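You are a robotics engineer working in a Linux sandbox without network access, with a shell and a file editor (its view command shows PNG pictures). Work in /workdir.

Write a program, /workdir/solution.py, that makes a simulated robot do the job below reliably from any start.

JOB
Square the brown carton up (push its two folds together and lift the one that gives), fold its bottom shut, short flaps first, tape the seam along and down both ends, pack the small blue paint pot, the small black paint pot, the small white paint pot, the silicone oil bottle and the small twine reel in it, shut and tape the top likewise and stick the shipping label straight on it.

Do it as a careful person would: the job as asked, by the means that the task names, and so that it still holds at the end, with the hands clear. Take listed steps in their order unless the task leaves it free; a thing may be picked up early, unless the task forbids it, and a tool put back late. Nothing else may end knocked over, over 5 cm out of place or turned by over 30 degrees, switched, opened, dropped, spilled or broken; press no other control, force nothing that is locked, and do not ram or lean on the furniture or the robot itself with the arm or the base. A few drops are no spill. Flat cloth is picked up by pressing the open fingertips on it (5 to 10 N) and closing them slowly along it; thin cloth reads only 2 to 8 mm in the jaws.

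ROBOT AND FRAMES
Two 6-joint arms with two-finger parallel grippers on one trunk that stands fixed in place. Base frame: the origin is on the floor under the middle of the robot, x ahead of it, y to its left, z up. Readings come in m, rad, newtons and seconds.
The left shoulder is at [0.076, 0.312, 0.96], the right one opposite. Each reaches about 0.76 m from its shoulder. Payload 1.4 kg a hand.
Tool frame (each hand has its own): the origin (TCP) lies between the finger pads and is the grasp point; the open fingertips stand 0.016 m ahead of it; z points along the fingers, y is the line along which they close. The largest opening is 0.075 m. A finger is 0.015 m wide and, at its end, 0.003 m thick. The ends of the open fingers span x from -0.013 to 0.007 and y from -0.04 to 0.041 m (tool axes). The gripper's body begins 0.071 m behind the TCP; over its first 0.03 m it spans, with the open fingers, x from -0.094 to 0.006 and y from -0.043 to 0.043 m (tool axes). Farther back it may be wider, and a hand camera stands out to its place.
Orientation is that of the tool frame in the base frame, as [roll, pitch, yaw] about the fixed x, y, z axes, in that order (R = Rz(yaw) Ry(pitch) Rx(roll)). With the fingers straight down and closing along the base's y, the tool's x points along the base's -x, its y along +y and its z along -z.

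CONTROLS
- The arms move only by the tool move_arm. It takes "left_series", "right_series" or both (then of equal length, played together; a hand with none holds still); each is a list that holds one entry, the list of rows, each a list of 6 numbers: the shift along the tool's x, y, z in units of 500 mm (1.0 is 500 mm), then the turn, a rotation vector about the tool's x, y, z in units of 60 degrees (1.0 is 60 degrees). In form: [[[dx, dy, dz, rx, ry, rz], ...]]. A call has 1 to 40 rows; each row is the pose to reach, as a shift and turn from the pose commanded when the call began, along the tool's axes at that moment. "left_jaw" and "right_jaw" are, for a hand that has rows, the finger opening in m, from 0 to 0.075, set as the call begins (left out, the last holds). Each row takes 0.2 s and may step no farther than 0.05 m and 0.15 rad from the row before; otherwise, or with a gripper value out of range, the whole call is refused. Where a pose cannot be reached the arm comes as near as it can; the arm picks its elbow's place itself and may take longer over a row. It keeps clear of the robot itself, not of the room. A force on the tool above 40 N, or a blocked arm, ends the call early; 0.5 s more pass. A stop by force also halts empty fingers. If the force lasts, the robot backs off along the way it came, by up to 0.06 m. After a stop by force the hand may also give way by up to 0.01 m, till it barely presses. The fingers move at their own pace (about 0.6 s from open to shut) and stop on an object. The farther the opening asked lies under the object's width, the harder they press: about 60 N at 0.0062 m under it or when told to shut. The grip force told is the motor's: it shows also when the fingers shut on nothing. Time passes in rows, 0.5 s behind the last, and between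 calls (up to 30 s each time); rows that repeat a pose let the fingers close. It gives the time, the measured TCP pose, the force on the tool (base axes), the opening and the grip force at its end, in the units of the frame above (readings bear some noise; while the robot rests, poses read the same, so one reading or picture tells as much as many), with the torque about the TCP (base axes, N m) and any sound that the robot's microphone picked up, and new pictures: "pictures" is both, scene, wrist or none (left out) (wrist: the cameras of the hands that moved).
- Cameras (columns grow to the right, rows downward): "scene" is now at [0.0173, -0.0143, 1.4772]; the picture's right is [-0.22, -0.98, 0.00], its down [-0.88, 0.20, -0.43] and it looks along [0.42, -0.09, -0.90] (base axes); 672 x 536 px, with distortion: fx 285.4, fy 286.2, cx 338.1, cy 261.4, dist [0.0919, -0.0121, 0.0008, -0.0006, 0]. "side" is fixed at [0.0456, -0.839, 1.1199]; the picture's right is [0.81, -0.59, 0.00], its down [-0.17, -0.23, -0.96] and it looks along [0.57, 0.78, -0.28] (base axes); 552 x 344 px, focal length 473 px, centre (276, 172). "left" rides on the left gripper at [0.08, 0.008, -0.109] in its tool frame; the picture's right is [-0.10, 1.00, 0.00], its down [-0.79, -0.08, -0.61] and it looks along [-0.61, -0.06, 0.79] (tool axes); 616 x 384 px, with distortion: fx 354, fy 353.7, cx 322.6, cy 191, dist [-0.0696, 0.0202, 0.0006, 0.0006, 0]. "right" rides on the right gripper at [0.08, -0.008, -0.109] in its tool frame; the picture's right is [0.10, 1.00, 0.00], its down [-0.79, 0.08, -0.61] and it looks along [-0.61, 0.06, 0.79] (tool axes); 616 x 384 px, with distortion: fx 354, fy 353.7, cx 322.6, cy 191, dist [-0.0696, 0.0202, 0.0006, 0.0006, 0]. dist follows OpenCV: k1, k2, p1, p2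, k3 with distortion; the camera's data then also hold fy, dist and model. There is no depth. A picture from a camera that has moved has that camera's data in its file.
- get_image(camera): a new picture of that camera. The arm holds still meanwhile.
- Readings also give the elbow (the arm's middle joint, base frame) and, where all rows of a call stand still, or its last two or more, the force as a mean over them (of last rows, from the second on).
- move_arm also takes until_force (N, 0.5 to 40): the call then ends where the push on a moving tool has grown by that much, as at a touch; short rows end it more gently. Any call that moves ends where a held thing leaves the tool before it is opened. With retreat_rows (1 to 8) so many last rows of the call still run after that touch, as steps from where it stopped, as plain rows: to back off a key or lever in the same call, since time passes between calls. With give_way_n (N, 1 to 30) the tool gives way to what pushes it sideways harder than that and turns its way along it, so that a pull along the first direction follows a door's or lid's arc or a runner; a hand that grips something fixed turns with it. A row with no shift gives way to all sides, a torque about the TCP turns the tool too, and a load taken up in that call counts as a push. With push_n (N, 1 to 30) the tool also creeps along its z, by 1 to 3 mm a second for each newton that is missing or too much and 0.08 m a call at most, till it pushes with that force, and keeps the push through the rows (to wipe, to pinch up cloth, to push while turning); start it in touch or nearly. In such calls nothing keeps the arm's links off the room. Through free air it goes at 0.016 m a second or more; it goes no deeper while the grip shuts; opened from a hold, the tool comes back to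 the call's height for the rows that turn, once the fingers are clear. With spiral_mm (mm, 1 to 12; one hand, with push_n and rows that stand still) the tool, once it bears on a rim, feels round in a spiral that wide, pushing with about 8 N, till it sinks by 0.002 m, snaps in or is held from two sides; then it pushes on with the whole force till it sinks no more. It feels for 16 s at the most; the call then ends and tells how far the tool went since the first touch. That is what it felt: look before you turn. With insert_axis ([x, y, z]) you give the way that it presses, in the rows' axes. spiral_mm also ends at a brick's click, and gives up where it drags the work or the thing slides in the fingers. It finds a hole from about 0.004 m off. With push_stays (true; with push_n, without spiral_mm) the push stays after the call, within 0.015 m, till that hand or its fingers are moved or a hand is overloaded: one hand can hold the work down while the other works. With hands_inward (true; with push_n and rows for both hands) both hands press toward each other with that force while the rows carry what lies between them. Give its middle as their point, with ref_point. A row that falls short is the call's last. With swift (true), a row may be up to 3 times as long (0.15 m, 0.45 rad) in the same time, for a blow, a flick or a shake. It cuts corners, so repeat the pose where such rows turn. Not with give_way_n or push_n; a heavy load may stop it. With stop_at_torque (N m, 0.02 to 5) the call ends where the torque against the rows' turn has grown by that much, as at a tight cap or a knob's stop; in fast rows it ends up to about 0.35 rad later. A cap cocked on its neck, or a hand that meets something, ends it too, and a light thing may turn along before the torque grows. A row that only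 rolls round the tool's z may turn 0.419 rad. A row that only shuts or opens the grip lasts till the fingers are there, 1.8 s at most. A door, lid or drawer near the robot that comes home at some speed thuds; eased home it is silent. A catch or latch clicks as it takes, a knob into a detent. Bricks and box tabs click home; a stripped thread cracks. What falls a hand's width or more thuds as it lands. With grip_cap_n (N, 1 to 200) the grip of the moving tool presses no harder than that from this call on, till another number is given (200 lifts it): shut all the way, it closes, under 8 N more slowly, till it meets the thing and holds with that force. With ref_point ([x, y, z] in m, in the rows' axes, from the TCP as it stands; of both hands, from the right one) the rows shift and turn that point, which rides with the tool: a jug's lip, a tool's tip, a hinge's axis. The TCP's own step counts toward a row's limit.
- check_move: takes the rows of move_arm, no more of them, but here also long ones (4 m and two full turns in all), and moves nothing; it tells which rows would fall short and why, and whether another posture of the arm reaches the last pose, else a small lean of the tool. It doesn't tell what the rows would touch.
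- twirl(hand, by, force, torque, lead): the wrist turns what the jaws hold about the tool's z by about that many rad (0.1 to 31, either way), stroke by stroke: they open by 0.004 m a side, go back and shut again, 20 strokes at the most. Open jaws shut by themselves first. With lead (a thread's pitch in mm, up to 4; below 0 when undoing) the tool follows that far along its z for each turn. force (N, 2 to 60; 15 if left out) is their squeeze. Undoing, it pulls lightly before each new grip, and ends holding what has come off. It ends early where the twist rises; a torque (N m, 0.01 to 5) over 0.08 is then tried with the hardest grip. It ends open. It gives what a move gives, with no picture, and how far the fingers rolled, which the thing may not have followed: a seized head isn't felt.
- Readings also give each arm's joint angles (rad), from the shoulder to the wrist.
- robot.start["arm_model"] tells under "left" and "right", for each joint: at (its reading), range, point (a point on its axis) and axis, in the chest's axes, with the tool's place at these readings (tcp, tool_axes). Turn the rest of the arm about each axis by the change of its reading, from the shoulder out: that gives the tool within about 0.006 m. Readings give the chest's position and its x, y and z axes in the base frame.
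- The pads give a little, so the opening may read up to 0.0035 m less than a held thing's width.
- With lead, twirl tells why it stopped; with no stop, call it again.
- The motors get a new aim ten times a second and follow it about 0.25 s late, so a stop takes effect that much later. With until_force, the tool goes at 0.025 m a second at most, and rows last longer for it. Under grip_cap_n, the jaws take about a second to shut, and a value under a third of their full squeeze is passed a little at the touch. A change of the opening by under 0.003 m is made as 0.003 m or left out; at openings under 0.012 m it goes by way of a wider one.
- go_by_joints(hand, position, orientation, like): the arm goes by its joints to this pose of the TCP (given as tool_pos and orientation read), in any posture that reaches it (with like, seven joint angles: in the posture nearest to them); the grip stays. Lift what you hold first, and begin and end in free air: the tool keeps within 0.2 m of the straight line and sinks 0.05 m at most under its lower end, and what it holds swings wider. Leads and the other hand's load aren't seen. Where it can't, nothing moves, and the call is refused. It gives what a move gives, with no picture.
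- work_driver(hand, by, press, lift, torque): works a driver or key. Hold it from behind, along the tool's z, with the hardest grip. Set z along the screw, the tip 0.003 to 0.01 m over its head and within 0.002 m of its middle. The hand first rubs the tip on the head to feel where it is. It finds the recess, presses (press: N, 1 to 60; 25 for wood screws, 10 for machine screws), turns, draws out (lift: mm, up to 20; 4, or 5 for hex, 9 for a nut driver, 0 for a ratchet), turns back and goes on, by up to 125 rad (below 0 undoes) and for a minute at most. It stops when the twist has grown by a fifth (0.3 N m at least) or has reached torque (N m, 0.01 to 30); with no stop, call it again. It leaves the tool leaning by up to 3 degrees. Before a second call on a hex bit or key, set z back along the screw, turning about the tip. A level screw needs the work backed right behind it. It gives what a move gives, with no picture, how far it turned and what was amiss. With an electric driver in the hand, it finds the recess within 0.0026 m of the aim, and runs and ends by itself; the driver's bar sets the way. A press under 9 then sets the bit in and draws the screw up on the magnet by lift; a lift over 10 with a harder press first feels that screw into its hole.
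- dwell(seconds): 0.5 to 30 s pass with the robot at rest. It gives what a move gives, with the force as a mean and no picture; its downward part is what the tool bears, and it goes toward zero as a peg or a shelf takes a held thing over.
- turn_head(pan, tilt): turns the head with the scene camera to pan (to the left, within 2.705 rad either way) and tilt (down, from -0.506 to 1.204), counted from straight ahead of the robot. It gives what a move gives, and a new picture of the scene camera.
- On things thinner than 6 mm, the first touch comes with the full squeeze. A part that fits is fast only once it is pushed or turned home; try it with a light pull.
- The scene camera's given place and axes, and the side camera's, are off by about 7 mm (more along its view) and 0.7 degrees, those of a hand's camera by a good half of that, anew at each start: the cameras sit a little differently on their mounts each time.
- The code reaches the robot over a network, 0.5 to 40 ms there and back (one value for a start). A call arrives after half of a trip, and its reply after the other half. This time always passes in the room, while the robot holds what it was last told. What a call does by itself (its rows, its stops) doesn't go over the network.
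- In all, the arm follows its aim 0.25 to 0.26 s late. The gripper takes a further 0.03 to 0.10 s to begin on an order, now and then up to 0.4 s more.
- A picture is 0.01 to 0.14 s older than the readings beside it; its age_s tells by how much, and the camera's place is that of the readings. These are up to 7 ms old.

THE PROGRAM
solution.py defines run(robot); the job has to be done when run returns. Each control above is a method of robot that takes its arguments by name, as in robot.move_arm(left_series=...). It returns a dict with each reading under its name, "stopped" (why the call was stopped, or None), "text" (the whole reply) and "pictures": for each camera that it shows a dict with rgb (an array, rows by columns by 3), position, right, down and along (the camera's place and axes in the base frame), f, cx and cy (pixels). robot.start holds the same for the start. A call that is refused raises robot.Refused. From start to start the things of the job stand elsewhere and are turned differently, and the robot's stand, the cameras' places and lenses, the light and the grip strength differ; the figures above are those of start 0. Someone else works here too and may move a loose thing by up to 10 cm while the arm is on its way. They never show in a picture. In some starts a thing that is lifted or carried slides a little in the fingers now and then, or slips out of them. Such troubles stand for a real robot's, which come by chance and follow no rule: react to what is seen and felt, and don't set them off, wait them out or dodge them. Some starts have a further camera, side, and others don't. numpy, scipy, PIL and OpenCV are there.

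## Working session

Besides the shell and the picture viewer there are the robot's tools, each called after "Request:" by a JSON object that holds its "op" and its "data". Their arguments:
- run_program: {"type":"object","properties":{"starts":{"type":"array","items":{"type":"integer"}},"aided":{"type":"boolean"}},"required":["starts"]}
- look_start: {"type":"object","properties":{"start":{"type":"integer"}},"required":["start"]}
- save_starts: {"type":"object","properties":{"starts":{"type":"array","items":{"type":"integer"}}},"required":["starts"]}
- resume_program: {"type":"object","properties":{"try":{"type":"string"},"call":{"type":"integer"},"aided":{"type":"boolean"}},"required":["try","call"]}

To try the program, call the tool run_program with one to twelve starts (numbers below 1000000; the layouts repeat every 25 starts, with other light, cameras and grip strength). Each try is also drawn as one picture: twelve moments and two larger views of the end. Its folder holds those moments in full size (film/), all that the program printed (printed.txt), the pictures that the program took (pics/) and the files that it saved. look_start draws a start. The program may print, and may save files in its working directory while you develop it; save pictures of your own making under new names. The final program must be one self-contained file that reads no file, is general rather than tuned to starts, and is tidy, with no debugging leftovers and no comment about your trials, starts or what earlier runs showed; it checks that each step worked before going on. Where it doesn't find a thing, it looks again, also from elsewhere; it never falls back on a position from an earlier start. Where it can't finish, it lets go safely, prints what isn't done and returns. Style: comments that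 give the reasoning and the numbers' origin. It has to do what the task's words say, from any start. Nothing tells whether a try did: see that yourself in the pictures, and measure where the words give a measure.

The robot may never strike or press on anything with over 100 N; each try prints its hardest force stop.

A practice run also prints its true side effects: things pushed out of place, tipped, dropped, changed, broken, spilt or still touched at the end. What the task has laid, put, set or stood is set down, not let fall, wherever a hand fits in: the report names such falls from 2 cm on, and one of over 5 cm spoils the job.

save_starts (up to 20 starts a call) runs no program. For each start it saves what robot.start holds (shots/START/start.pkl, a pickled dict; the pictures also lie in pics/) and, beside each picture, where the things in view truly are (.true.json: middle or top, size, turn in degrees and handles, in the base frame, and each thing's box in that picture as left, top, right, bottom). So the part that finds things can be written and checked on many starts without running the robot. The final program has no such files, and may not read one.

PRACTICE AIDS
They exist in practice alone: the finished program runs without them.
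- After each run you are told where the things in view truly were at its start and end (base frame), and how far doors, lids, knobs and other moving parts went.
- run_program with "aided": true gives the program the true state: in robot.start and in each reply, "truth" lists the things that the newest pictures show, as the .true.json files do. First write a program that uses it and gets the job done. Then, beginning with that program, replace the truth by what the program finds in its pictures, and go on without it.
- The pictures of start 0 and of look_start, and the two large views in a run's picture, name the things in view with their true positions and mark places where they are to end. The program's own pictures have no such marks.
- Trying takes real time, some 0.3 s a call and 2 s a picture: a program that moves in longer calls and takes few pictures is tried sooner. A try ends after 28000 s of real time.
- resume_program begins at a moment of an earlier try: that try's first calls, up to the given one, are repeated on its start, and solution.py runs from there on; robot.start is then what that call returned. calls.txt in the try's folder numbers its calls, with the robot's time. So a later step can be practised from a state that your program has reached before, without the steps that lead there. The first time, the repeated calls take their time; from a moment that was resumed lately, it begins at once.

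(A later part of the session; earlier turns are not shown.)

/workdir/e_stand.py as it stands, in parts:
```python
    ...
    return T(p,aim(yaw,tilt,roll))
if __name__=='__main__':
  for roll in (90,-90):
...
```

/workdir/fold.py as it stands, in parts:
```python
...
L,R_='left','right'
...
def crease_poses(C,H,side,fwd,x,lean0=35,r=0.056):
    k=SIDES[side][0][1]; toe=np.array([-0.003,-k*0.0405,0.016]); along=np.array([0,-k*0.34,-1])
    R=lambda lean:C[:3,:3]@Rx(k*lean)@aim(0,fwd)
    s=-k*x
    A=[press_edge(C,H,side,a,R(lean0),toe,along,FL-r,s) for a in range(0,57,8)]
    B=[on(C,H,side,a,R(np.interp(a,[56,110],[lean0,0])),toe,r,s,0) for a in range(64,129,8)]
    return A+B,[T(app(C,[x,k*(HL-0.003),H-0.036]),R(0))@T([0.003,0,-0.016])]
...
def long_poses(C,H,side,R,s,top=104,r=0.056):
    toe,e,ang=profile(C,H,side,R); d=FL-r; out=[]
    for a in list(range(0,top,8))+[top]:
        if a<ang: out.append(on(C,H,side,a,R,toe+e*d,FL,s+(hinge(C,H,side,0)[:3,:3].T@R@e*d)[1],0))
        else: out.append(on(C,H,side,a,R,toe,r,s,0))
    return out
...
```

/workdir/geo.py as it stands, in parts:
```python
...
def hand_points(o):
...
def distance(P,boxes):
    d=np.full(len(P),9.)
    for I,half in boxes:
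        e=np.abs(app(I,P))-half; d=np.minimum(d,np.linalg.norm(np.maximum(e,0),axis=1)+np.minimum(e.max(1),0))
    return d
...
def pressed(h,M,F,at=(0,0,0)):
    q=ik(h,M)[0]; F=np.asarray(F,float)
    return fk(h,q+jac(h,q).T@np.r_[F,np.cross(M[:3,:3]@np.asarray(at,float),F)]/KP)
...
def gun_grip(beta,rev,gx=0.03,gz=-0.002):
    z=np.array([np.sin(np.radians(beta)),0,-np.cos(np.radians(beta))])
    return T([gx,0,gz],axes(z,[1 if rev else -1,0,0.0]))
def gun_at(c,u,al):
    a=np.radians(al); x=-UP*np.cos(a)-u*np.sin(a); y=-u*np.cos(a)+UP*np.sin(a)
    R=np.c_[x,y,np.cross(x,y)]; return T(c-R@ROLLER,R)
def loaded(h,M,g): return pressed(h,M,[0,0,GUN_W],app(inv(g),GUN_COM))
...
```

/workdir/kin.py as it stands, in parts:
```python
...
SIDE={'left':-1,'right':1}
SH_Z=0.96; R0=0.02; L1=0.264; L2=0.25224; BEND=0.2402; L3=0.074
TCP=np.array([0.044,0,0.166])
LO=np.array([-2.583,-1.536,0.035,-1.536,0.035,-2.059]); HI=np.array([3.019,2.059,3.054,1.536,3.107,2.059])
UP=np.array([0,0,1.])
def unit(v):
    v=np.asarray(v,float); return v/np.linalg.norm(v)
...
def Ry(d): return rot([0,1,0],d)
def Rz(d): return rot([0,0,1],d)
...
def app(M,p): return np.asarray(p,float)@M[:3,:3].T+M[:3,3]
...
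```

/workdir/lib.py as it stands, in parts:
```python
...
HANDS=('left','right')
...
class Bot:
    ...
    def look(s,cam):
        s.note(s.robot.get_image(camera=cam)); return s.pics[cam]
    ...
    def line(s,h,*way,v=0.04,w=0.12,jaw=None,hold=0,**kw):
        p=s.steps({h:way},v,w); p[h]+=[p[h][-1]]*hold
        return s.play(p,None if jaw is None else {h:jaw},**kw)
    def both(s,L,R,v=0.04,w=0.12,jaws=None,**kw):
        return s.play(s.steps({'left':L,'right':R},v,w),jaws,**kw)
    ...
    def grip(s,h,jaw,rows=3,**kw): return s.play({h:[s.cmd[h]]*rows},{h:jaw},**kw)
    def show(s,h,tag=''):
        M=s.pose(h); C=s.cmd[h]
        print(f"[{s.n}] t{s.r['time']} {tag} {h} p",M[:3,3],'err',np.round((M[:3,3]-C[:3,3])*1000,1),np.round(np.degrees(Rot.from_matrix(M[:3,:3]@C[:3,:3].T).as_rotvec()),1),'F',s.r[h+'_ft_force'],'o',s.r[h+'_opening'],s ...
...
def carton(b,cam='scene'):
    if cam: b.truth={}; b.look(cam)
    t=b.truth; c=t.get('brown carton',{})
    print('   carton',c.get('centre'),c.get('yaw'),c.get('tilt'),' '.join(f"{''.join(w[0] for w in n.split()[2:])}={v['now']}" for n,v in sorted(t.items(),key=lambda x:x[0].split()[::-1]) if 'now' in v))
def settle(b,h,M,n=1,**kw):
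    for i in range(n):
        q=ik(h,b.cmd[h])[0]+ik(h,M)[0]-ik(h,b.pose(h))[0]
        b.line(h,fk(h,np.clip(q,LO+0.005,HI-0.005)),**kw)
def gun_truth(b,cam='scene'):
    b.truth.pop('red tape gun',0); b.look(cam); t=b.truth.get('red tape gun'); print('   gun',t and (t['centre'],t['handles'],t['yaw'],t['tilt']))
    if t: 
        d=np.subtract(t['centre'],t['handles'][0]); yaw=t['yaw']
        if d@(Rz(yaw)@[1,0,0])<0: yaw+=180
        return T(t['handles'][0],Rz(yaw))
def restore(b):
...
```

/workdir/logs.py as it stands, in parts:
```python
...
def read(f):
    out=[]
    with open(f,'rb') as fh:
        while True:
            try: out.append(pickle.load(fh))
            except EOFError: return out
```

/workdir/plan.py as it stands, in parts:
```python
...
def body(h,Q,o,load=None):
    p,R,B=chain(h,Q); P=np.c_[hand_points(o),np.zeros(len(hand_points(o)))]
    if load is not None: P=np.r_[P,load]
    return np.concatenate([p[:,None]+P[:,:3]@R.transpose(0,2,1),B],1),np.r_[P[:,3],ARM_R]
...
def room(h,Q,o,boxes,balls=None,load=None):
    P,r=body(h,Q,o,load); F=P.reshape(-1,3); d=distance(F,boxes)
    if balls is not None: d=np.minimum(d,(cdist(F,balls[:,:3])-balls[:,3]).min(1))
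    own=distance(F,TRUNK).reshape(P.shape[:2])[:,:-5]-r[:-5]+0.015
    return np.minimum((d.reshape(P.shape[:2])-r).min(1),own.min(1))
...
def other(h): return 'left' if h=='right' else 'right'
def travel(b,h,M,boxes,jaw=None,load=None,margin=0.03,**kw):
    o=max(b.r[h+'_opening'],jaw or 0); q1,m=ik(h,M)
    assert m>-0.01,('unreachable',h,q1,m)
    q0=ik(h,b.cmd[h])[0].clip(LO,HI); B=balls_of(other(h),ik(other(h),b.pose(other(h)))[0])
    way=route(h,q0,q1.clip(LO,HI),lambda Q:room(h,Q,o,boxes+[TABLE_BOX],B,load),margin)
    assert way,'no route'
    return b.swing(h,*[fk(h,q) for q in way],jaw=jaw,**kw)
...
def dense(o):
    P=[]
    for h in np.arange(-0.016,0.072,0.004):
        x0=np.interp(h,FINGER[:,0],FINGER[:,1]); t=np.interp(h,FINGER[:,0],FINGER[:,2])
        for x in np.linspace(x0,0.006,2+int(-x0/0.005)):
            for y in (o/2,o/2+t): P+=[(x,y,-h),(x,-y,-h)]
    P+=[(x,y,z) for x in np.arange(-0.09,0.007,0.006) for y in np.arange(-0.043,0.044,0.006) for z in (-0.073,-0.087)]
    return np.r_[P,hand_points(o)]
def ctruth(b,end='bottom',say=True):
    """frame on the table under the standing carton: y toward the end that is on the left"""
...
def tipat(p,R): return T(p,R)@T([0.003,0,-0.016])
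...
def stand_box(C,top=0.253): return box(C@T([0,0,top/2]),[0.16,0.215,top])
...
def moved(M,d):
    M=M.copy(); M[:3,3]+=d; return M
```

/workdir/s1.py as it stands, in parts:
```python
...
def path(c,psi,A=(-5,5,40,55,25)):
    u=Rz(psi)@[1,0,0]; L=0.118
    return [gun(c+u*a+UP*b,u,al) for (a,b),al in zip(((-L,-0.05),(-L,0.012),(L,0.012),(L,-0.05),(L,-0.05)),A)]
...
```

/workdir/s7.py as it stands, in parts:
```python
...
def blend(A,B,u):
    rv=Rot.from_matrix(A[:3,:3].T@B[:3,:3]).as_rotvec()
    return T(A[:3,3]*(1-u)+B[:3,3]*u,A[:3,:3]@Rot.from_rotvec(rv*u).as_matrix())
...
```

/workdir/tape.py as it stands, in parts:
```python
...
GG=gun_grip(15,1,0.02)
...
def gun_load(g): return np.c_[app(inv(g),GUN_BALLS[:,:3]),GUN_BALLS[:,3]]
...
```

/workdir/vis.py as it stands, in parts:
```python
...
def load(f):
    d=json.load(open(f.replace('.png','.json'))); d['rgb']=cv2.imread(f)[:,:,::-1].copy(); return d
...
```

View /workdir/v/m.png

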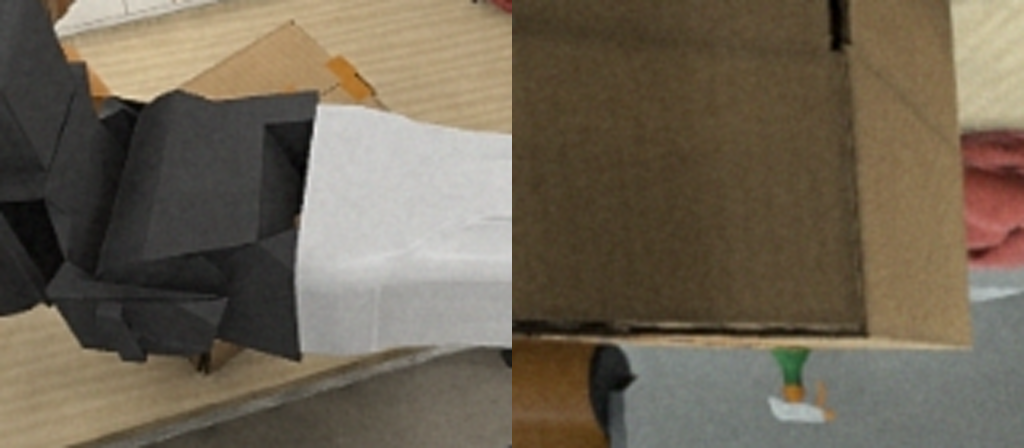

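```bash
cd /workdir && cat > s11.py <<'EOF'
from tape import *
import sys
def gpath(C,H,g):
    u=C[:3,1]; return [gun_at(app(C,[0,y,z]),u,al)@g for y,z,al in ((-0.14,H-0.06,0),(-0.118,H+0.015,3),(-0.03,H+0.015,12),(0.118,H+0.015,44),(0.12,H-0.06,48),(0.135,H-0.06,25))]
def between(A,ra,Q,o):
    B,rb=body('left',Q,o); return np.array([(cdist(A,x)-ra[:,None]-rb).min() for x in B])
def evaluate(cx,cy,psi,beta,H,full=True):
    C=T([cx,cy,0.74],Rz(psi-90)); g=gun_grip(beta,1,0.035); Ms=gpath(C,H,g); qm=[ik('right',M) for M in Ms]; m=min(x[1] for x in qm)
    Q=np.array([x[0] for x in qm]); tr=room('right',Q,0.022,[TABLE_BOX],None,gun_load(g)[:3]).min()
    if m<0.12 or tr<0.02 or not full: return m,tr
    A,ra=body('right',Q,0.022,gun_load(g))
    best1=(-1,); opts=[]
    for y in (0.05,0.07):
        for t in (20,30,40,50,60):
            M=T(app(C,[0,y,H]),C[:3,:3]@aim(-90,t))@T(-HEEL); q,k=ik('left',M)
            if min(k,ik('left',moved(M,UP*0.06))[1])>0.1: best1=max(best1,(round(between(np.r_[A[1],A[2]],np.r_[ra,ra],q,0.05)[0],3),y,t))
    best3=(-1,)
    for x in (-0.055,0.055):
        for y in (-0.05,0,0.05):
            for hd,t,r in itertools.product(range(-120,1,20),(30,45,60),(-90,0,90)):
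                M=tipat(app(C,[x,y,H+0.003]),aim(hd,t,r)); q,k=ik('left',M)
                if k>0.1: opts.append((q,(x,y,hd,t,r)))
    if opts:
        Q=np.array([o[0] for o in opts]); c=between(np.r_[A[3][::2],A[4][::2],A[3][-16:],A[4][-16:]],np.r_[ra[::2],ra[::2],ra[-16:],ra[-16:]],Q,0)
        c=np.where(room('left',Q,0,[TABLE_BOX,stand_box(C,H-0.01)])>0.005,c,-1); i=c.argmax(); best3=(round(c[i],3),)+opts[i][1]
    return round(m,2),round(tr,2),best1,best3
if __name__=='__main__':
    for psi in range(45,181,15):
        res=[]
        for cx,cy,beta in itertools.product((0.38,0.44,0.5,0.56),(-0.1,-0.2,-0.3),(0,15,30)):
            e=[evaluate(cx,cy,psi,beta,H,False) for H in (0.101,0.177)]
            if min(x[0] for x in e)>0.12 and min(x[1] for x in e)>0.02: res.append((cx,cy,beta))
        seen=set(); out=[]
        for cx,cy,beta in sorted(res,key=lambda r:abs(r[2]-15)):
            if (cx,cy) in seen: continue
            seen.add((cx,cy)); e=evaluate(cx,cy,psi,beta,0.177); out.append((min(e[2][0],e[3][0]),cx,cy,beta,e))
        out.sort(key=lambda x:-x[0]); print('psi',psi,len(out))
        for o in out[:3]: print('   ',str(o[1:]).replace('np.float64',''))
        sys.stdout.flush()
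EOF
time python3 s11.py
```

```text
psi 45 0
psi 60 2
    (0.38, -0.3, 15, ((0.15), (0.07), (-1,), ((-0.002), -0.055, -0.05, -60, 60, -90)))
    (0.5, -0.3, 0, ((0.38), (0.1), (-1,), ((-0.039), -0.055, 0, -40, 60, 90)))
psi 75 5
    (0.38, -0.3, 15, ((0.23), (0.09), (-1,), ((0.007), -0.055, 0.05, -40, 60, 90)))
    (0.44, -0.3, 15, ((0.31), (0.11), (-1,), ((-0.004), -0.055, 0, -40, 60, 90)))
    (0.5, -0.3, 15, ((0.39), (0.13), (-1,), ((-0.011), -0.055, 0, -40, 60, 90)))
psi 90 10
    (0.44, -0.2, 15, ((0.33), (0.07), ((0.068), 0.07, 60), ((-0.021), -0.055, -0.05, -20, 60, 90)))
    (0.38, -0.3, 15, ((0.32), (0.1), ((0.068), 0.07, 60), ((-0.027), -0.055, 0, -40, 60, 90)))
    (0.38, -0.2, 15, ((0.23), (0.06), ((0.068), 0.07, 60), ((-0.031), -0.055, 0.05, -40, 60, 90)))
psi 105 11
    (0.38, -0.2, 30, ((0.34), (0.06), ((0.068), 0.07, 60), ((-0.011), -0.055, -0.05, -20, 60, 90)))
    (0.44, -0.2, 15, ((0.47), (0.09), ((0.068), 0.07, 60), ((-0.034), 0.055, 0.05, -80, 45, -90)))
    (0.38, -0.3, 30, ((0.38), (0.06), ((0.068), 0.07, 60), ((-0.034), -0.055, 0, -40, 60, 90)))
psi 120 9
    (0.44, -0.2, 30, ((0.51), (0.05), ((0.068), 0.07, 60), ((0.006), 0.055, 0.05, -100, 60, 0)))
    (0.44, -0.3, 30, ((0.45), (0.05), ((0.068), 0.07, 60), ((-0.009), 0.055, 0.05, -80, 60, 0)))
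    (0.44, -0.1, 30, ((0.46), (0.05), ((0.068), 0.07, 60), ((-0.01), 0.055, 0.05, -100, 60, -90)))
psi 135 2
    (0.5, -0.1, 15, ((0.67), (0.05), ((0.068), 0.07, 60), ((0.018), 0.055, 0.05, -100, 60, 0)))
    (0.56, -0.1, 15, ((0.19), (0.09), ((0.068), 0.07, 60), ((0.002), 0.055, 0.05, -80, 60, 0)))
psi 150 0
psi 165 0
psi 180 0
real	0m3.913s
user	0m3.979s
sys	0m0.088s
```

```bash
cd /workdir && python3 - <<'EOF'
import json,glob,numpy as np
for s in range(25):
    T={}
    for f in glob.glob(f'shots/{s}/pics/*.true.json')+glob.glob(f'shots/{s}/*.true.json'):
        d=json.load(open(f)); d=d if isinstance(d,list) else d.get('things',d)
        for t in d: T[t['name']]=t
    if s==0: print(list(T)); print(T['order board'],T['label feeder'])
    g=lambda n:(np.round(T[n]['centre'][:2],2).tolist(),int(T[n]['yaw'])) if n in T else None
    print(s,'mat',g('order board'),'feed',g('label feeder'),'cart',g('brown carton'),'gun',g('red tape gun'),'card',g([n for n in T if 'card' in n or 'guide' in n or 'sheet' in n][0]) if any('card' in n or 'guide' in n or 'sheet' in n for n in T) else None,'red',g('red towel'))
EOF
```

```text
['brown carton', 'small blue paint pot', 'brown carton inside', 'small black paint pot', 'small white paint pot', 'silicone oil bottle', 'small twine reel', 'shipping label', 'brown carton left bottom flap', 'brown carton front bottom flap', 'brown carton back bottom flap', 'brown carton left wall', 'brown carton right bottom flap', 'brown carton back wall', 'brown carton right wall', 'brown carton left top flap']Traceback (most recent call last):
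  File "<stdin>", line 7, in <module>
KeyError: 'order board'
```

```bash
cd /workdir && ls shots/0 shots/0/pics; python3 - <<'EOF'
import json,glob,numpy as np
for s in range(25):
    T={}
    for f in glob.glob(f'shots/{s}/pics/*.true.json')+glob.glob(f'shots/{s}/*.true.json'):
        d=json.load(open(f)); d=d if isinstance(d,list) else d.get('things',d)
        for t in d: T[t['name']]=t
    g=lambda n:' '.join(str(v) for v in (*np.round(T[n]['centre'][:2],2),int(T[n]['yaw']))) if n in T else None
    it=np.array([T[n]['centre'][:2] for n in T if 'pot' in n or 'bottle' in n or 'reel' in n])
    print(s,'| items x',it[:,0].min().round(2),it[:,0].max().round(2),'y',it[:,1].min().round(2),it[:,1].max().round(2),'| label',g('shipping label'),'| cart',g('brown carton'),'| gun',g('red tape gun'))
EOF
```

```text
shots/0:
pics
start.pkl

shots/0/pics:
000_left.json
000_left.png
000_left.true.json
000_right.json
000_right.png
000_right.true.json
000_scene.json
000_scene.png
000_scene.true.json
000_side.json
000_side.png
000_side.true.json
0 | items x 0.41 0.51 y 0.1 0.25 | label 0.62 0.03 -87 | cart 0.5 -0.13 -96 | gun None
1 | items x 0.38 0.49 y 0.08 0.23 | label 0.65 0.11 -100 | cart 0.47 -0.13 -75 | gun None
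2 | items x 0.41 0.5 y -0.07 0.08 | label 0.64 -0.07 -88 | cart 0.5 -0.29 -90 | gun None
3 | items x 0.32 0.43 y -0.04 0.11 | label 0.54 -0.02 -99 | cart 0.37 -0.21 -87 | gun None
4 | items x 0.38 0.49 y 0.03 0.18 | label 0.61 0.08 -84 | cart 0.46 -0.19 -63 | gun None
5 | items x 0.36 0.45 y 0.06 0.22 | label 0.62 0.06 -97 | cart 0.44 -0.27 -87 | gun None
6 | items x 0.35 0.44 y 0.1 0.26 | label 0.55 0.13 -98 | cart 0.41 -0.09 -84 | gun None
7 | items x 0.35 0.46 y 0.06 0.21 | label 0.61 0.0 -94 | cart 0.47 -0.22 -77 | gun None
8 | items x 0.3 0.45 y 0.08 0.17 | label 0.57 0.16 -105 | cart 0.45 -0.09 -90 | gun None
9 | items x 0.41 0.5 y -0.04 0.12 | label 0.6 -0.03 -94 | cart 0.49 -0.25 -97 | gun None
10 | items x 0.33 0.41 y 0.12 0.27 | label 0.54 0.19 -90 | cart 0.44 -0.1 -95 | gun None
11 | items x 0.35 0.51 y -0.02 0.06 | label 0.61 0.06 -96 | cart 0.44 -0.22 -90 | gun None
12 | items x 0.35 0.51 y 0.02 0.11 | label 0.61 0.15 -108 | cart 0.48 -0.17 -103 | gun None
13 | items x 0.36 0.45 y 0.09 0.24 | label 0.57 0.13 -100 | cart 0.41 -0.15 -74 | gun None
14 | items x 0.42 0.54 y 0.08 0.22 | label 0.67 0.08 -106 | cart 0.51 -0.2 -65 | gun None
15 | items x 0.35 0.45 y 0.1 0.25 | label 0.59 0.14 -90 | cart 0.48 -0.12 -90 | gun None
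16 | items x 0.32 0.42 y 0.1 0.25 | label 0.55 0.11 -85 | cart None | gun None
17 | items x 0.43 0.52 y -0.01 0.14 | label 0.67 0.01 -94 | cart None | gun None
18 | items x 0.43 0.51 y 0.02 0.17 | label 0.64 0.09 -90 | cart 0.51 -0.14 -92 | gun None
19 | items x 0.31 0.4 y -0.1 0.05 | label 0.55 -0.02 -75 | cart 0.45 -0.28 -85 | gun None
20 | items x 0.31 0.41 y -0.02 0.13 | label 0.52 0.0 -87 | cart 0.47 -0.22 -118 | gun None
21 | items x 0.35 0.46 y 0.17 0.32 | label 0.61 0.17 -64 | cart 0.48 -0.1 -93 | gun None
22 | items x 0.43 0.51 y 0.09 0.24 | label 0.64 0.15 -94 | cart 0.51 -0.07 -85 | gun None
23 | items x 0.43 0.51 y 0.02 0.17 | label 0.64 0.09 -90 | cart 0.52 -0.17 -90 | gun None
24 | items x 0.43 0.51 y 0.02 0.17 | label 0.64 0.09 -90 | cart 0.52 -0.17 -90 | gun None
```

```bash
cd /workdir && cat > s12.py <<'EOF'
from tape import *
from scipy.optimize import differential_evolution as de
import sys
def score(v,cy,H,say=False):
    cx,psi,beta,x,y,hd,t,r=v
    C=T([cx,cy,0.74],Rz(psi-90)); g=gun_grip(beta,1,0.04); u=C[:3,1]
    Ms=[gun_at(app(C,[0,yy,z]),u,al)@g for yy,z,al in ((-0.14,H-0.06,0),(-0.118,H+0.015,3),(0.118,H+0.015,42),(0.12,H-0.06,46),(0.135,H-0.06,25))]
    qm=[ik('right',M) for M in Ms]; m=min(a[1] for a in qm); Q=np.array([a[0] for a in qm])
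    M=tipat(app(C,[x,y,H+0.003]),aim(hd,t,r)); q,k=ik('left',M)
    if min(m,k)<0.1: return 0.2+0.1-min(m,k)
    A,ra=body('right',Q[2:],0.022,gun_load(g)); B,rb=body('left',q,0)
    c=min((cdist(a,B[0])-ra[:,None]-rb).min() for a in A)
    tr=min(room('right',Q,0.022,[TABLE_BOX]).min()-0.02,room('left',q,0,[TABLE_BOX]).min()-0.01,(app(inv(C),B[0][B[0][:,2]>0][20:])[:,2].min()+1))
    P=app(M,DENSE); card=distance(P,[stand_box(C,H)]).min()
    if say: print(f'cy {cy} H {H}: clear {c:.3f} joints {m:.2f} {k:.2f} trunk {tr:.3f} card {card:.3f}',np.round(v,3))
    return -min(c,0.06)-0.05*min(m,k,0.25)-min(tr,0)*3-min(card-0.002,0)*3
if __name__=='__main__':
  for cy in (-0.1,-0.18,-0.26):
    for xs,ps in (((0.04,0.065),(100,170)),((-0.065,-0.04),(50,125))):
        for H in (0.177,0.101):
            r=de(score,[(0.36,0.56),ps,(-10,40),xs,(-0.07,0.085),(-150,20),(10,80),(-130,130)],args=(cy,H),popsize=8,maxiter=70,seed=1,tol=1e-4,polish=False); score(r.x,cy,H,True); sys.stdout.flush()
EOF
time python3 s12.py
```

```text
cy -0.1 H 0.177: clear 0.083 joints 0.41 0.31 trunk 0.006 card 0.004 [   0.449  150.651   15.209    0.061   -0.002 -100.052   73.829  -40.533]
cy -0.1 H 0.101: clear 0.066 joints 0.28 0.40 trunk 0.008 card 0.004 [  0.523 149.027   8.267   0.063   0.004 -86.755  77.168 -57.495]
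cy -0.1 H 0.177: clear 0.038 joints 0.13 0.11 trunk 0.039 card 0.003 [  0.543 117.063  33.472  -0.064  -0.07   -2.201  79.394 114.99 ]
cy -0.1 H 0.101: clear -0.009 joints 0.26 0.64 trunk 0.000 card 0.024 [  0.43  113.859  -2.651  -0.062   0.066 -20.311  13.708 -13.957]
cy -0.18 H 0.177: clear 0.075 joints 0.26 0.42 trunk 0.018 card 0.004 [  0.444 149.799  17.4     0.06   -0.014 -96.328  68.347  -6.326]
cy -0.18 H 0.101: clear 0.060 joints 0.27 0.26 trunk 0.001 card 0.004 [  0.515 143.352  24.751   0.065   0.04  -98.745  79.103 -38.45 ]
cy -0.18 H 0.177: clear 0.060 joints 0.24 0.17 trunk 0.021 card 0.004 [  0.515 105.367  32.773  -0.061  -0.053 -13.217  79.866 119.477]
cy -0.18 H 0.101: clear 0.061 joints 0.23 0.16 trunk 0.029 card 0.005 [  0.542 106.463  39.956  -0.061  -0.024  -9.521  79.562 123.104]
cy -0.26 H 0.177: clear 0.065 joints 0.30 0.48 trunk 0.006 card 0.003 [   0.386  138.108   19.46     0.063    0.009 -101.212   75.862  -37.05 ]
cy -0.26 H 0.101: clear 0.061 joints 0.28 0.33 trunk 0.001 card 0.003 [   0.455  137.323   38.937    0.065    0.033 -101.285   78.68   -20.471]
cy -0.26 H 0.177: clear 0.061 joints 0.43 0.25 trunk 0.015 card 0.002 [  0.497  87.665  23.342  -0.063  -0.049 -32.582  78.593 108.418]
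cy -0.26 H 0.101: clear 0.068 joints 0.37 0.25 trunk 0.003 card 0.003 [  0.476  83.025  24.315  -0.06   -0.065 -35.665  77.632 111.026]
real	2m12.885s
user	2m7.639s
sys	0m5.387s
```

```bash
cd /workdir && cat >> kin.py <<'EOF'
def iks(h,Ms):
    Ms=np.asarray(Ms); s=SIDE[h]; R=Ms[...,:3,:3]; w6=Ms[...,:3,3]-R@TCP-[0.06,-0.3*s,SH_Z]
    az=np.arctan2(w6[...,1],w6[...,0]); e=np.stack([np.cos(az),np.sin(az),0*az],-1); t=np.cross(UP,e)
    z=R[...,2]; ph=np.arctan2(z[...,2],(z*e).sum(-1)); ph=np.where(ph>np.pi/2,ph-2*np.pi,ph)
    l=np.cos(ph)[...,None]*e+np.sin(ph)[...,None]*UP
    r=(w6*e).sum(-1)-R0-L3*np.cos(ph); zz=w6[...,2]-L3*np.sin(ph); d=np.hypot(r,zz)
    b=np.arccos(np.clip((d*d-L1*L1-L2*L2)/(2*L1*L2),-1,1))
    a=np.arctan2(zz,r)+np.arctan2(L2*np.sin(b),L1+L2*np.cos(b))
    N=np.stack([np.cross(t,l),t,l],-2)@R
    q=np.stack([s*az,np.pi/2-a,b+BEND,a-b-BEND-ph,np.pi/2+s*np.arctan2(-N[...,1,2],N[...,2,2]),s*np.arctan2(-N[...,0,1],N[...,0,0])],-1)
    return q,np.minimum(np.minimum(q-LO,HI-q).min(-1),(L1+L2-0.005-d)*10)
EOF
cat > s13.py <<'EOF'
from tape import *
from scipy.spatial import cKDTree
import sys
OPT=list(itertools.product((-0.06,0.06),(-0.065,-0.03,0.01,0.05),range(-120,11,15),(55,68,78),(-115,-90,-45,0,45,90,115)))
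def phase3(C,H,beta):
    g=gun_grip(beta,1,0.04); u=C[:3,1]
    Ms=[gun_at(app(C,[0,yy,z]),u,al)@g for yy,z,al in ((-0.14,H-0.06,0),(-0.118,H+0.015,3),(0.0,H+0.015,20),(0.118,H+0.015,42),(0.12,H-0.06,46),(0.135,H-0.06,25))]
    Q,m=iks('right',Ms); m=m.min()
    if m<0.1 or room('right',Q,0.022,[TABLE_BOX]).min()<0.02: return m,-1,None
    A,ra=body('right',Q[2:],0.022,gun_load(g))
    P=np.array([tipat(app(C,[x,y,H+0.003]),aim(hd,t,r)) for x,y,hd,t,r in OPT]); q,k=iks('left',P); ok=np.where(k>0.12)[0]
    if not len(ok): return m,-1,None
    B,rb=body('left',q[ok],0); F=B.reshape(-1,3); c=np.full(len(F),9.)
    for r in np.unique(ra): c=np.minimum(c,cKDTree(A[:,ra==r].reshape(-1,3)).query(F,distance_upper_bound=0.2)[0]-r)
    c=(c.reshape(B.shape[:2])-rb).min(1)
    top=B[:,:,2].min(1); card=distance(F,[stand_box(C,H)]).reshape(B.shape[:2])[:,np.r_[hand_points(0)[:,2]<-0.015,[True]*10]].min(1)
    c=np.where((room('left',q[ok],0,[TABLE_BOX])>0.008)&(card>0.006),c,-1); i=c.argmax()
    return m,c[i],OPT[ok[i]]
def rest(C,H):
    cre=max(min(iks('right',sum(crease_poses(C,H,s,f,-0.033+(f-10)*0.001),[]))[1].min() for s in ('left','right')) for f in (10,20))
    near=max(iks('left',long_poses(C,H,'near',C[:3,:3]@aim(-88,t,-90),-0.03))[1].min() for t in (48,58))
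    p1=max(iks('left',[T(app(C,[0,0.06,H+z]),C[:3,:3]@aim(-90,t))@T(-HEEL) for z in (0,0.08)])[1].min() for t in (45,55))
    return min(cre,near,p1),'cnp'[np.argmin([cre,near,p1])]
if __name__=='__main__':
  for cy in (-0.08,-0.17,-0.26):
    print('cy',cy,'  (clearance mm bottom/top, other joints)')
    for yaw in (-10,5,20,35,50):
        print(f' yaw {yaw:3d}',end='')
        for cx in (0.40,0.45,0.5,0.55):
            C=T([cx,cy,0.74],Rz(yaw)); o=[max((phase3(C,H,be) for be in (15,30)),key=lambda x:x[1]) for H in (0.177,0.101)]; r=min(rest(C,H) for H in (0.177,0.101))
            print(f' | {cx}: '+'/'.join(f"{x[1]*1000:.0f}{'nf'[x[2][0]>0]}" if x[1]>-0.5 else '--' for x in o)+f' {r[0]:.2f}{r[1]}',end='')
        print(flush=True)
EOF
time python3 s13.py
```

```text
cy -0.08   (clearance mm bottom/top, other joints)
 yaw -10 | 0.4: --/-- -0.07c | 0.45: --/-- -0.12c | 0.5: --/-- -0.40c | 0.55: --/-- -0.67p
 yaw   5 | 0.4: --/-33n 0.20c | 0.45: --/-27n 0.18c | 0.5: --/-25n 0.09c | 0.55: --/-- -0.20c
 yaw  20 | 0.4: -26f/-- 0.46c | 0.45: -31f/-39n 0.45c | 0.5: -35f/-27n 0.30c | 0.55: -19n/-34n -0.08c
 yaw  35 | 0.4: --/-- 0.45n | 0.45: -0f/-1f 0.51c | 0.5: -6f/-6f 0.29c | 0.55: -22f/-13f -0.11c
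 yaw  50 | 0.4: --/-- 0.23n | 0.45: --/-- 0.26c | 0.5: 41f/41f 0.04c | 0.55: 35f/35f -0.30c
cy -0.17   (clearance mm bottom/top, other joints)
 yaw -10 | 0.4: 27n/15n 0.19c | 0.45: --/19n -0.06p | 0.5: --/16n -0.47p | 0.55: --/-- -0.89p
 yaw   5 | 0.4: -9n/-2n 0.44c | 0.45: 11n/13n 0.44c | 0.5: 24n/34n 0.08p | 0.55: 26n/8n -0.32p
 yaw  20 | 0.4: -6n/-9f 0.61n | 0.45: 14n/-16n 0.62c | 0.5: 18n/4n 0.45p | 0.55: 30n/25n 0.08p
 yaw  35 | 0.4: --/-- 0.39n | 0.45: 22f/35f 0.39c | 0.5: 6f/8f 0.27c | 0.55: -18f/3f 0.03c
 yaw  50 | 0.4: --/-- 0.18n | 0.45: 48f/-- 0.12c | 0.5: 41f/47f -0.04c | 0.55: --/35f -0.38c
cy -0.26   (clearance mm bottom/top, other joints)
 yaw -10 | 0.4: 32n/45n -0.12p | 0.45: 36n/46n -0.48p | 0.5: 46n/46n -0.85p | 0.55: 32n/34n -1.25p
 yaw   5 | 0.4: 27n/17n 0.29p | 0.45: 39n/36n -0.03p | 0.5: 39n/42n -0.37p | 0.55: 39n/39n -0.74p
 yaw  20 | 0.4: -5f/6f 0.49c | 0.45: 5n/-11n 0.24p | 0.5: 12n/-4n -0.06p | 0.55: 22n/8n -0.40p
 yaw  35 | 0.4: 35f/-- 0.24c | 0.45: 17f/22f 0.19c | 0.5: 6f/6f 0.07p | 0.55: -33f/-12f -0.23p
 yaw  50 | 0.4: 48f/-- -0.00c | 0.45: 48f/-- -0.07c | 0.5: 26f/-- -0.20c | 0.55: --/6f -0.54c
real	0m38.699s
user	0m54.848s
sys	0m0.875s
```

```bash
cd /workdir && cat > s14.py <<'EOF'
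import s13
from s13 import *
s13.OPT=list(itertools.product((-0.06,),(-0.07,-0.04,-0.01),range(-55,1,11),(70,80),(-90,-45,45,90,112)))
def p1(C,H): return max(min(iks('left',[T(app(C,[0,0.07,H+z]),C[:3,:3]@aim(-90+d,t))@T(-HEEL) for z in (0,0.07)])[1]) for t in (45,55,62) for d in (0,15,25))
for cx,cy in ((0.40,-0.26),(0.44,-0.235),(0.48,-0.205),(0.5,-0.23),(0.44,-0.2),(0.52,-0.17)):
    print((cx,cy))
    for yaw in (-12,-4,4,12):
        C=T([cx,cy,0.74],Rz(yaw)); print(f'  {yaw:3d} p1 {min(p1(C,H) for H in (0.177,0.101)):.2f}',end='')
        for be in (10,22,34):
            o=[phase3(C,H,be) for H in (0.177,0.101)]
            print(f' | b{be} m{min(x[0] for x in o):.2f} '+'/'.join(f"{x[1]*1000:.0f}" if x[1]>-0.5 else '--' for x in o),end='')
        print(' ',o[0][2])
EOF
time python3 s14.py
```

```text
(0.4, -0.26)
  -12 p1 0.67 | b10 m0.20 26/24 | b22 m0.26 30/34 | b34 m-0.30 --/--  None
   -4 p1 0.83 | b10 m0.29 -3/-7 | b22 m0.30 26/27 | b34 m0.05 --/36  None
    4 p1 0.93 | b10 m0.40 -15/-38 | b22 m0.35 15/0 | b34 m0.36 21/32  (-0.06, -0.01, -22, 80, -45)
   12 p1 0.97 | b10 m0.45 -42/-51 | b22 m0.40 -3/-30 | b34 m0.41 9/6  (-0.06, -0.04, -33, 70, 112)
(0.44, -0.235)
  -12 p1 0.56 | b10 m0.27 30/33 | b22 m0.04 --/47 | b34 m-0.62 --/--  None
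   -4 p1 0.74 | b10 m0.36 24/9 | b22 m0.33 33/34 | b34 m-0.21 --/36  None
    4 p1 0.87 | b10 m0.46 10/-20 | b22 m0.39 31/6 | b34 m0.21 35/40  (-0.06, -0.04, -11, 80, -90)
   12 p1 0.95 | b10 m0.55 -18/-55 | b22 m0.46 22/-22 | b34 m0.44 31/16  (-0.06, -0.04, -22, 80, 90)
(0.48, -0.205)
  -12 p1 0.43 | b10 m0.33 31/38 | b22 m-0.34 --/-- | b34 m-1.01 --/--  None
   -4 p1 0.64 | b10 m0.41 33/32 | b22 m0.10 35/52 | b34 m-0.57 --/--  None
    4 p1 0.80 | b10 m0.51 16/11 | b22 m0.42 49/42 | b34 m-0.14 --/52  None
   12 p1 0.91 | b10 m0.60 1/-26 | b22 m0.50 36/13 | b34 m0.29 51/37  (-0.06, -0.07, -22, 80, 90)
(0.5, -0.23)
  -12 p1 0.15 | b10 m0.38 40/53 | b22 m-0.21 --/51 | b34 m-0.89 --/--  None
   -4 p1 0.36 | b10 m0.48 35/32 | b22 m0.22 49/51 | b34 m-0.45 --/--  None
    4 p1 0.52 | b10 m0.57 23/17 | b22 m0.47 36/34 | b34 m-0.01 --/51  None
   12 p1 0.62 | b10 m0.65 8/-28 | b22 m0.56 33/6 | b34 m0.42 37/37  (-0.06, -0.04, -22, 80, 45)
(0.44, -0.2)
  -12 p1 0.75 | b10 m0.24 30/23 | b22 m-0.27 --/-- | b34 m-0.91 --/--  None
   -4 p1 0.95 | b10 m0.32 18/6 | b22 m0.17 31/30 | b34 m-0.50 --/--  None
    4 p1 1.09 | b10 m0.42 3/-21 | b22 m0.36 27/13 | b34 m-0.08 --/29  None
   12 p1 1.18 | b10 m0.51 -22/-41 | b22 m0.42 24/-14 | b34 m0.33 31/13  (-0.06, -0.07, -22, 80, 90)
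(0.52, -0.17)
  -12 p1 0.28 | b10 m-0.09 --/21 | b22 m-0.78 --/-- | b34 m-1.46 --/--  None
   -4 p1 0.52 | b10 m0.28 23/29 | b22 m-0.33 --/-- | b34 m-1.00 --/--  None
    4 p1 0.71 | b10 m0.53 26/3 | b22 m0.10 --/27 | b34 m-0.55 --/--  None
   12 p1 0.85 | b10 m0.64 -3/-12 | b22 m0.51 27/20 | b34 m-0.10 --/35  None
real	0m6.609s
user	0m6.392s
sys	0m0.344s
```

```bash
cd /workdir && cat > turn.py <<'EOF'
from tape import *
def tumble_poses(B0,B1,h,gam,ph0,lift=0.045,out=0.0,n=6):
    """B0,B1: level frames on the grip line before and after; hand poses for every stage"""
    k=-SIDE[h]; Hd=T([0,k*(HL+0.003+out),0],Ry(ph0)@aim(-k*gam,90,-k*90))@T(-HEEL)
    up=lambda B:moved(B,UP*(max(B0[2,3],B1[2,3])+lift-B[2,3]))
    way=[B0]+[blend(up(B0),moved(B1,UP*lift),np.clip(2*u-1,0,1)*0.5+0.5*u)@T(R=Ry(90*u)) for u in np.linspace(0,1,n+1)]+[moved(B1,-UP*0.008)@T(R=Ry(90))]
    return [B@Hd for B in way]
def tumble(b,B0,B1,boxes,F=8):
    P={}; O={}
    for h in HANDS:
        sc=lambda o:min(iks(h,tumble_poses(B0,B1,h,*o)+tumble_poses(B0,B1,h,*o,out=0.04)[::8])[1].min(),0.3)+min(room(h,iks(h,tumble_poses(B0,B1,h,*o))[0],0.06,[TABLE_BOX]).min(),0.025)*10-abs(o[0]-32)/300
        o=max(itertools.product((20,26,32,40,48),(-20,-12,-5,5)),key=sc); P[h]=tumble_poses(B0,B1,h,*o); O[h]=tumble_poses(B0,B1,h,*o,out=0.035); print('  ',h,o,round(sc(o),2))
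    for h in HANDS: travel(b,h,O[h][0],boxes,jaw=0.06,margin=0.02); settle(b,h,O[h][0])
    b.both([P[L][0]],[P[R_][0]],v=0.012)
    def pr(h,i,f):
        u=unit(app(P[other(h)][i],HEEL)-app(P[h][i],HEEL)); return pressed(h,P[h][i],u*f+UP*0.6,HEEL)
    b.both([pr(L,0,F)],[pr(R_,0,F)],v=0.012); b.show(L); b.show(R_); b.look('side')
    for I in ((1,2,3),(4,5,6,7),(8,)):
        b.both([pr(L,i,F) for i in I],[pr(R_,i,F) for i in I],v=0.02,w=0.08); carton(b); b.look('side')
    b.both([P[L][-1],O[L][-1]],[P[R_][-1],O[R_][-1]],v=0.015); b.both([moved(O[L][-1],UP*0.03)],[moved(O[R_][-1],UP*0.03)]); carton(b)
EOF
cat > solution.py <<'EOF'
import sys; sys.path.insert(0,'/workdir')
from turn import *
def run(robot):
    sys.stdout=open('out.txt','w',buffering=1)
    b=Bot(robot); restore(b); H=0.177; h='right'
    C=T([0.432,-0.229,0.74],Rz(20)); boxes=[stand_box(C,H)]+ITEMS15[:2]
    G=T([0.345,-0.68,0.769],Rz(25))
    travel(b,h,loaded(h,moved(G@GG,UP*0.1),GG),boxes,load=gun_load(GG)); b.line(h,loaded(h,moved(G@GG,UP*0.02),GG),G@GG,v=0.02); b.grip(h,0.06); b.line(h,moved(G@GG,UP*0.08)); gun_truth(b,'right')
    # turn the carton by a push on its near wall
    R=aim(-20,60,-90); a=app(C,[-HW-0.03,0.085,0.13]); c=app(C,[-HW+0.048,0.085,0.13])
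    travel(b,L,tipat(a,R),boxes,jaw=0,margin=0.015); b.line(L,tipat(c,R),tipat(a,R),v=0.01); b.line(L,tipat(a+[0,0.1,0.05],R))
    C=ctruth(b); boxes=[stand_box(C,H)]+ITEMS15[:2]
    tumble(b,C@T([0,0,0.125]),T([0.45,-0.22,0.74+0.08],Rz(0)),boxes)
EOF
python3 dry.py 045_start15 336 0.432,-0.229,20,0.45,-0.22,3; grep -v off /tmp/dry/out.txt | cut -c1-100
```

```text
restored from /workdir/runs/045_start15/log.pkl
   gun NoneTraceback (most recent call last):
  File "/workdir/dry.py", line 25, in <module>
    ns={}; exec(compile(src,'solution.py','exec'),ns); ns['run'](Fake()); print('dry ok',file=sys.stderr)
                                                       ~~~~~~~~~^^^^^^^^
  File "solution.py", line 11, in run
    travel(b,L,tipat(a,R),boxes,jaw=0,margin=0.015); b.line(L,tipat(c,R),tipat(a,R),v=0.01); b.line(L,tipat(a+[0,0.1,0.05],R))
    ~~~~~~^^^^^^^^^^^^^^^^^^^^^^^^^^^^^^^^^^^^^^^^^
  File "/workdir/plan.py", line 51, in travel
    assert m>-0.01,('unreachable',h,q1,m)
           ^^^^^^^
AssertionError: ('unreachable', 'left', array([ 1.305,  0.587,  1.945, -0.176,  2.356,  2.186]), np.float64(-0.12743830951669688))
```

```bash
cd /workdir && sed -i 's/R=aim(-20,60,-90); a=app/R=aim(-30,65,0); a=app/' solution.py && sed -i 's/R=aim(-30,65,0)/R=aim(-30,65,70)/' solution.py; python3 dry.py 045_start15 336 0.432,-0.229,20,0.45,-0.22,3; grep -v off /tmp/dry/out.txt | cut -c1-100
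```

```text
restored from /workdir/runs/045_start15/log.pkl
   gun None
   left (48, -5) -0.13
   right (20, 5) 0.44Traceback (most recent call last):
  File "/workdir/dry.py", line 25, in <module>
    ns={}; exec(compile(src,'solution.py','exec'),ns); ns['run'](Fake()); print('dry ok',file=sys.stderr)
                                                       ~~~~~~~~~^^^^^^^^
  File "solution.py", line 13, in run
    tumble(b,C@T([0,0,0.125]),T([0.45,-0.22,0.74+0.08],Rz(0)),boxes)
    ~~~~~~^^^^^^^^^^^^^^^^^^^^^^^^^^^^^^^^^^^^^^^^^^^^^^^^^^^^^^^^^^
  File "/workdir/turn.py", line 13, in tumble
    for h in HANDS: travel(b,h,O[h][0],boxes,jaw=0.06,margin=0.02); settle(b,h,O[h][0])
                    ~~~~~~^^^^^^^^^^^^^^^^^^^^^^^^^^^^^^^^^^^^^^^^
  File "/workdir/plan.py", line 51, in travel
    assert m>-0.01,('unreachable',h,q1,m)
           ^^^^^^^
AssertionError: ('unreachable', 'left', array([ 0.958,  0.99 ,  2.357, -1.842,  2.037,  1.476]), np.float64(-0.3055314818739634))
```

```bash
cd /workdir && cat > s15.py <<'EOF'
from turn import *
ph=np.arange(-30,121,2)
for cx,cy in ((0.42,-0.22),(0.49,-0.23),(0.55,-0.23),(0.45,-0.1)):
  for z in (0.125,0.08):
    print((cx,cy),z,end='')
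    for h in HANDS:
        k=-SIDE[h]; print('  |',h,end=' ')
        for gam in (20,32,45):
            Ms=[T([cx,cy+k*0.11,0.74+z],Ry(p)@aim(-k*gam,90,-k*90))@T(-HEEL) for p in ph]; q,m=iks(h,Ms); ok=(m>0.06)&(room(h,q,0.05,[TABLE_BOX])>0.012)
            print(f'g{gam}:',(ph[ok].min(),ph[ok].max()) if ok.any() else '--',end=' ')
    print()
EOF
python3 s15.py | sed 's/np.int64//g; s/[()]//g'
```

```text
0.42, -0.22 0.125  | left g20: 4, 26 g32: 6, 34 g45: 8, 38   | right g20: 12, 106 g32: 8, 104 g45: 4, 98 
0.42, -0.22 0.08  | left g20: 8, 26 g32: 12, 34 g45: 14, 38   | right g20: 16, 112 g32: 10, 110 g45: 4, 106 
0.49, -0.23 0.125  | left g20: -2, 32 g32: -2, 38 g45: -4, 42   | right g20: 8, 96 g32: 4, 92 g45: 2, 86 
0.49, -0.23 0.08  | left g20: 2, 32 g32: 2, 38 g45: 0, 42   | right g20: 12, 100 g32: 8, 98 g45: 2, 92 
0.55, -0.23 0.125  | left g20: -8, 38 g32: -10, 46 g45: -16, 48   | right g20: 4, 86 g32: 0, 82 g45: -2, 74 
0.55, -0.23 0.08  | left g20: -4, 38 g32: -6, 46 g45: -8, 48   | right g20: 8, 88 g32: 2, 84 g45: 0, 76 
0.45, -0.1 0.125  | left g20: 12, 110 g32: 14, 118 g45: 14, 120   | right g20: 18, 108 g32: 14, 110 g45: 10, 112 
0.45, -0.1 0.08  | left g20: 18, 114 g32: 20, 120 g45: 20, 120   | right g20: 22, 114 g32: 20, 116 g45: 14, 116 
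```

```bash
cd /workdir && cat > turn.py <<'EOF'
from tape import *
def tumble_frames(B0,B1,turn=90,lift=0.045,n=6):
    top=max(B0[2,3],B1[2,3])+lift
    F=[(B0,0)]+[(blend(moved(B0,UP*(top-B0[2,3])),moved(B1,UP*lift),np.clip(2*u-1,0,1)*0.5+0.5*u),u*turn) for u in np.linspace(0,1,n+1)]
    return F+[(moved(B1,-UP*0.008),turn)]
def turner(F,gam,ph0,out=0): return [B@T(R=Ry(a))@T([0,-HL-0.003-out,0],Ry(ph0)@aim(gam,90,90))@T(-HEEL) for B,a in F]
def pivot(F,hd,t,r,out=0): return [B@T([0,HL+0.005+out,0],aim(hd,t,r))@T([0.003,0,-0.016]) for B,a in F]
def tumble(b,B0,B1,boxes,items,force=8):
    F=tumble_frames(B0,B1); P={}; O={}
    for h,f,opts,o in ((R_,turner,itertools.product((20,26,32,40),(0,4,8,12,16,20)),0.06),(L,pivot,itertools.product((-40,-55,-70),(35,45,55,65),(-90,-60,0,60)),0)):
        def sc(v):
            Ms=f(F,*v)+f(F,*v,out=0.035)[::8]; q,m=iks(h,Ms); D=dense(o); D=D[D[:,2]<-0.01][::4]
            card=min(distance(app(M,D),[box(B@T(R=Ry(a)),[0.26,2*HL,0.26])]).min() for M,(B,a) in zip(Ms,F))
            return min(m.min(),0.2)+10*min(room(h,q,o,[TABLE_BOX]+items).min(),0.025)+10*min(card,0.012)
        v=max(opts,key=sc); P[h]=f(F,*v); O[h]=f(F,*v,out=0.035); print('  ',h,v,round(sc(v),2),iks(h,P[h])[1].min().round(2))
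    for h in HANDS: travel(b,h,O[h][0],boxes+items,jaw=0.06*(h==R_),margin=0.02); settle(b,h,O[h][0])
    b.both([P[L][0]],[P[R_][0]],v=0.012)
    pr=lambda h,i:pressed(h,P[h][i],F[i][0][:3,1]*SIDE[h]*force+UP*0.6,HEEL)
    b.both([pr(L,0)],[pr(R_,0)],v=0.012); b.show(L); b.show(R_); b.look('side')
    for I in ((1,2,3),(4,5,6,7),(8,)):
        b.both([pr(L,i) for i in I],[pr(R_,i) for i in I],v=0.02,w=0.08); carton(b); b.look('side')
    b.both([P[L][-1],O[L][-1]],[P[R_][-1],O[R_][-1]],v=0.015); b.both([moved(O[L][-1],UP*0.03)],[moved(O[R_][-1],UP*0.03)]); carton(b)
EOF
python3 - <<'EOF'
s=open('/workdir/solution.py').read()
s=s[:s.index("    C=ctruth(b); boxes")]+'''    C=ctruth(b); it=ITEMS15[:2]
    B1=T([0.48,-0.23,0.74+0.08],Rz(0)); tumble(b,C@T([0,0,0.125]),B1,[stand_box(C,H)],it)
    c=b.truth.get('brown carton',dict(centre=[0.48,-0.23,0],yaw=-90)); print(c)
    B=T([c['centre'][0],c['centre'][1],0.82],Rz((c['yaw']+180)%180-90))@T([-0.01,0,0])
    tumble(b,B,T([0.46,-0.2,0.74+0.065],Rz(0)),[box(B@T([-0.03,0,0]),[0.19,0.22,0.16])],it); ctruth(b,'top')
'''
open('/workdir/solution.py','w').write(s)
EOF
python3 dry.py 045_start15 336 0.432,-0.229,20,0.45,-0.22,3; grep -v off /tmp/dry/out.txt | cut -c1-100 | grep -v carton
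```

```text
restored from /workdir/runs/045_start15/log.pkl
   gun None
   right (20, 4) 0.48 0.19
   left (-40, 55, -60) 0.57 0.59
[13] t336.0  left p [ 0.383 -0.163  0.922] err [ 0. -0.  0.] [-0.  0.  0.] F [1.0, 0.4, 0.1] o 0.0 0
[13] t336.0  right p [ 0.439 -0.317  0.866] err [0. 0. 0.] [ 0. -0.  0.] F [-0.8, -0.8, -5.8] o 0.06
{'centre': [0.48, -0.23, 0], 'yaw': -90}
   right (40, 8) 0.46 0.13
   left (-55, 45, -60) 0.57 0.88
[24] t336.0  left p [ 0.452 -0.153  0.868] err [ 0. -0.  0.] [-0.  0.  0.] F [1.0, 0.4, 0.1] o 0.0 0
[24] t336.0  right p [ 0.447 -0.327  0.822] err [0. 0. 0.] [ 0. -0.  0.] F [-0.8, -0.8, -5.8] o 0.06dry ok
```

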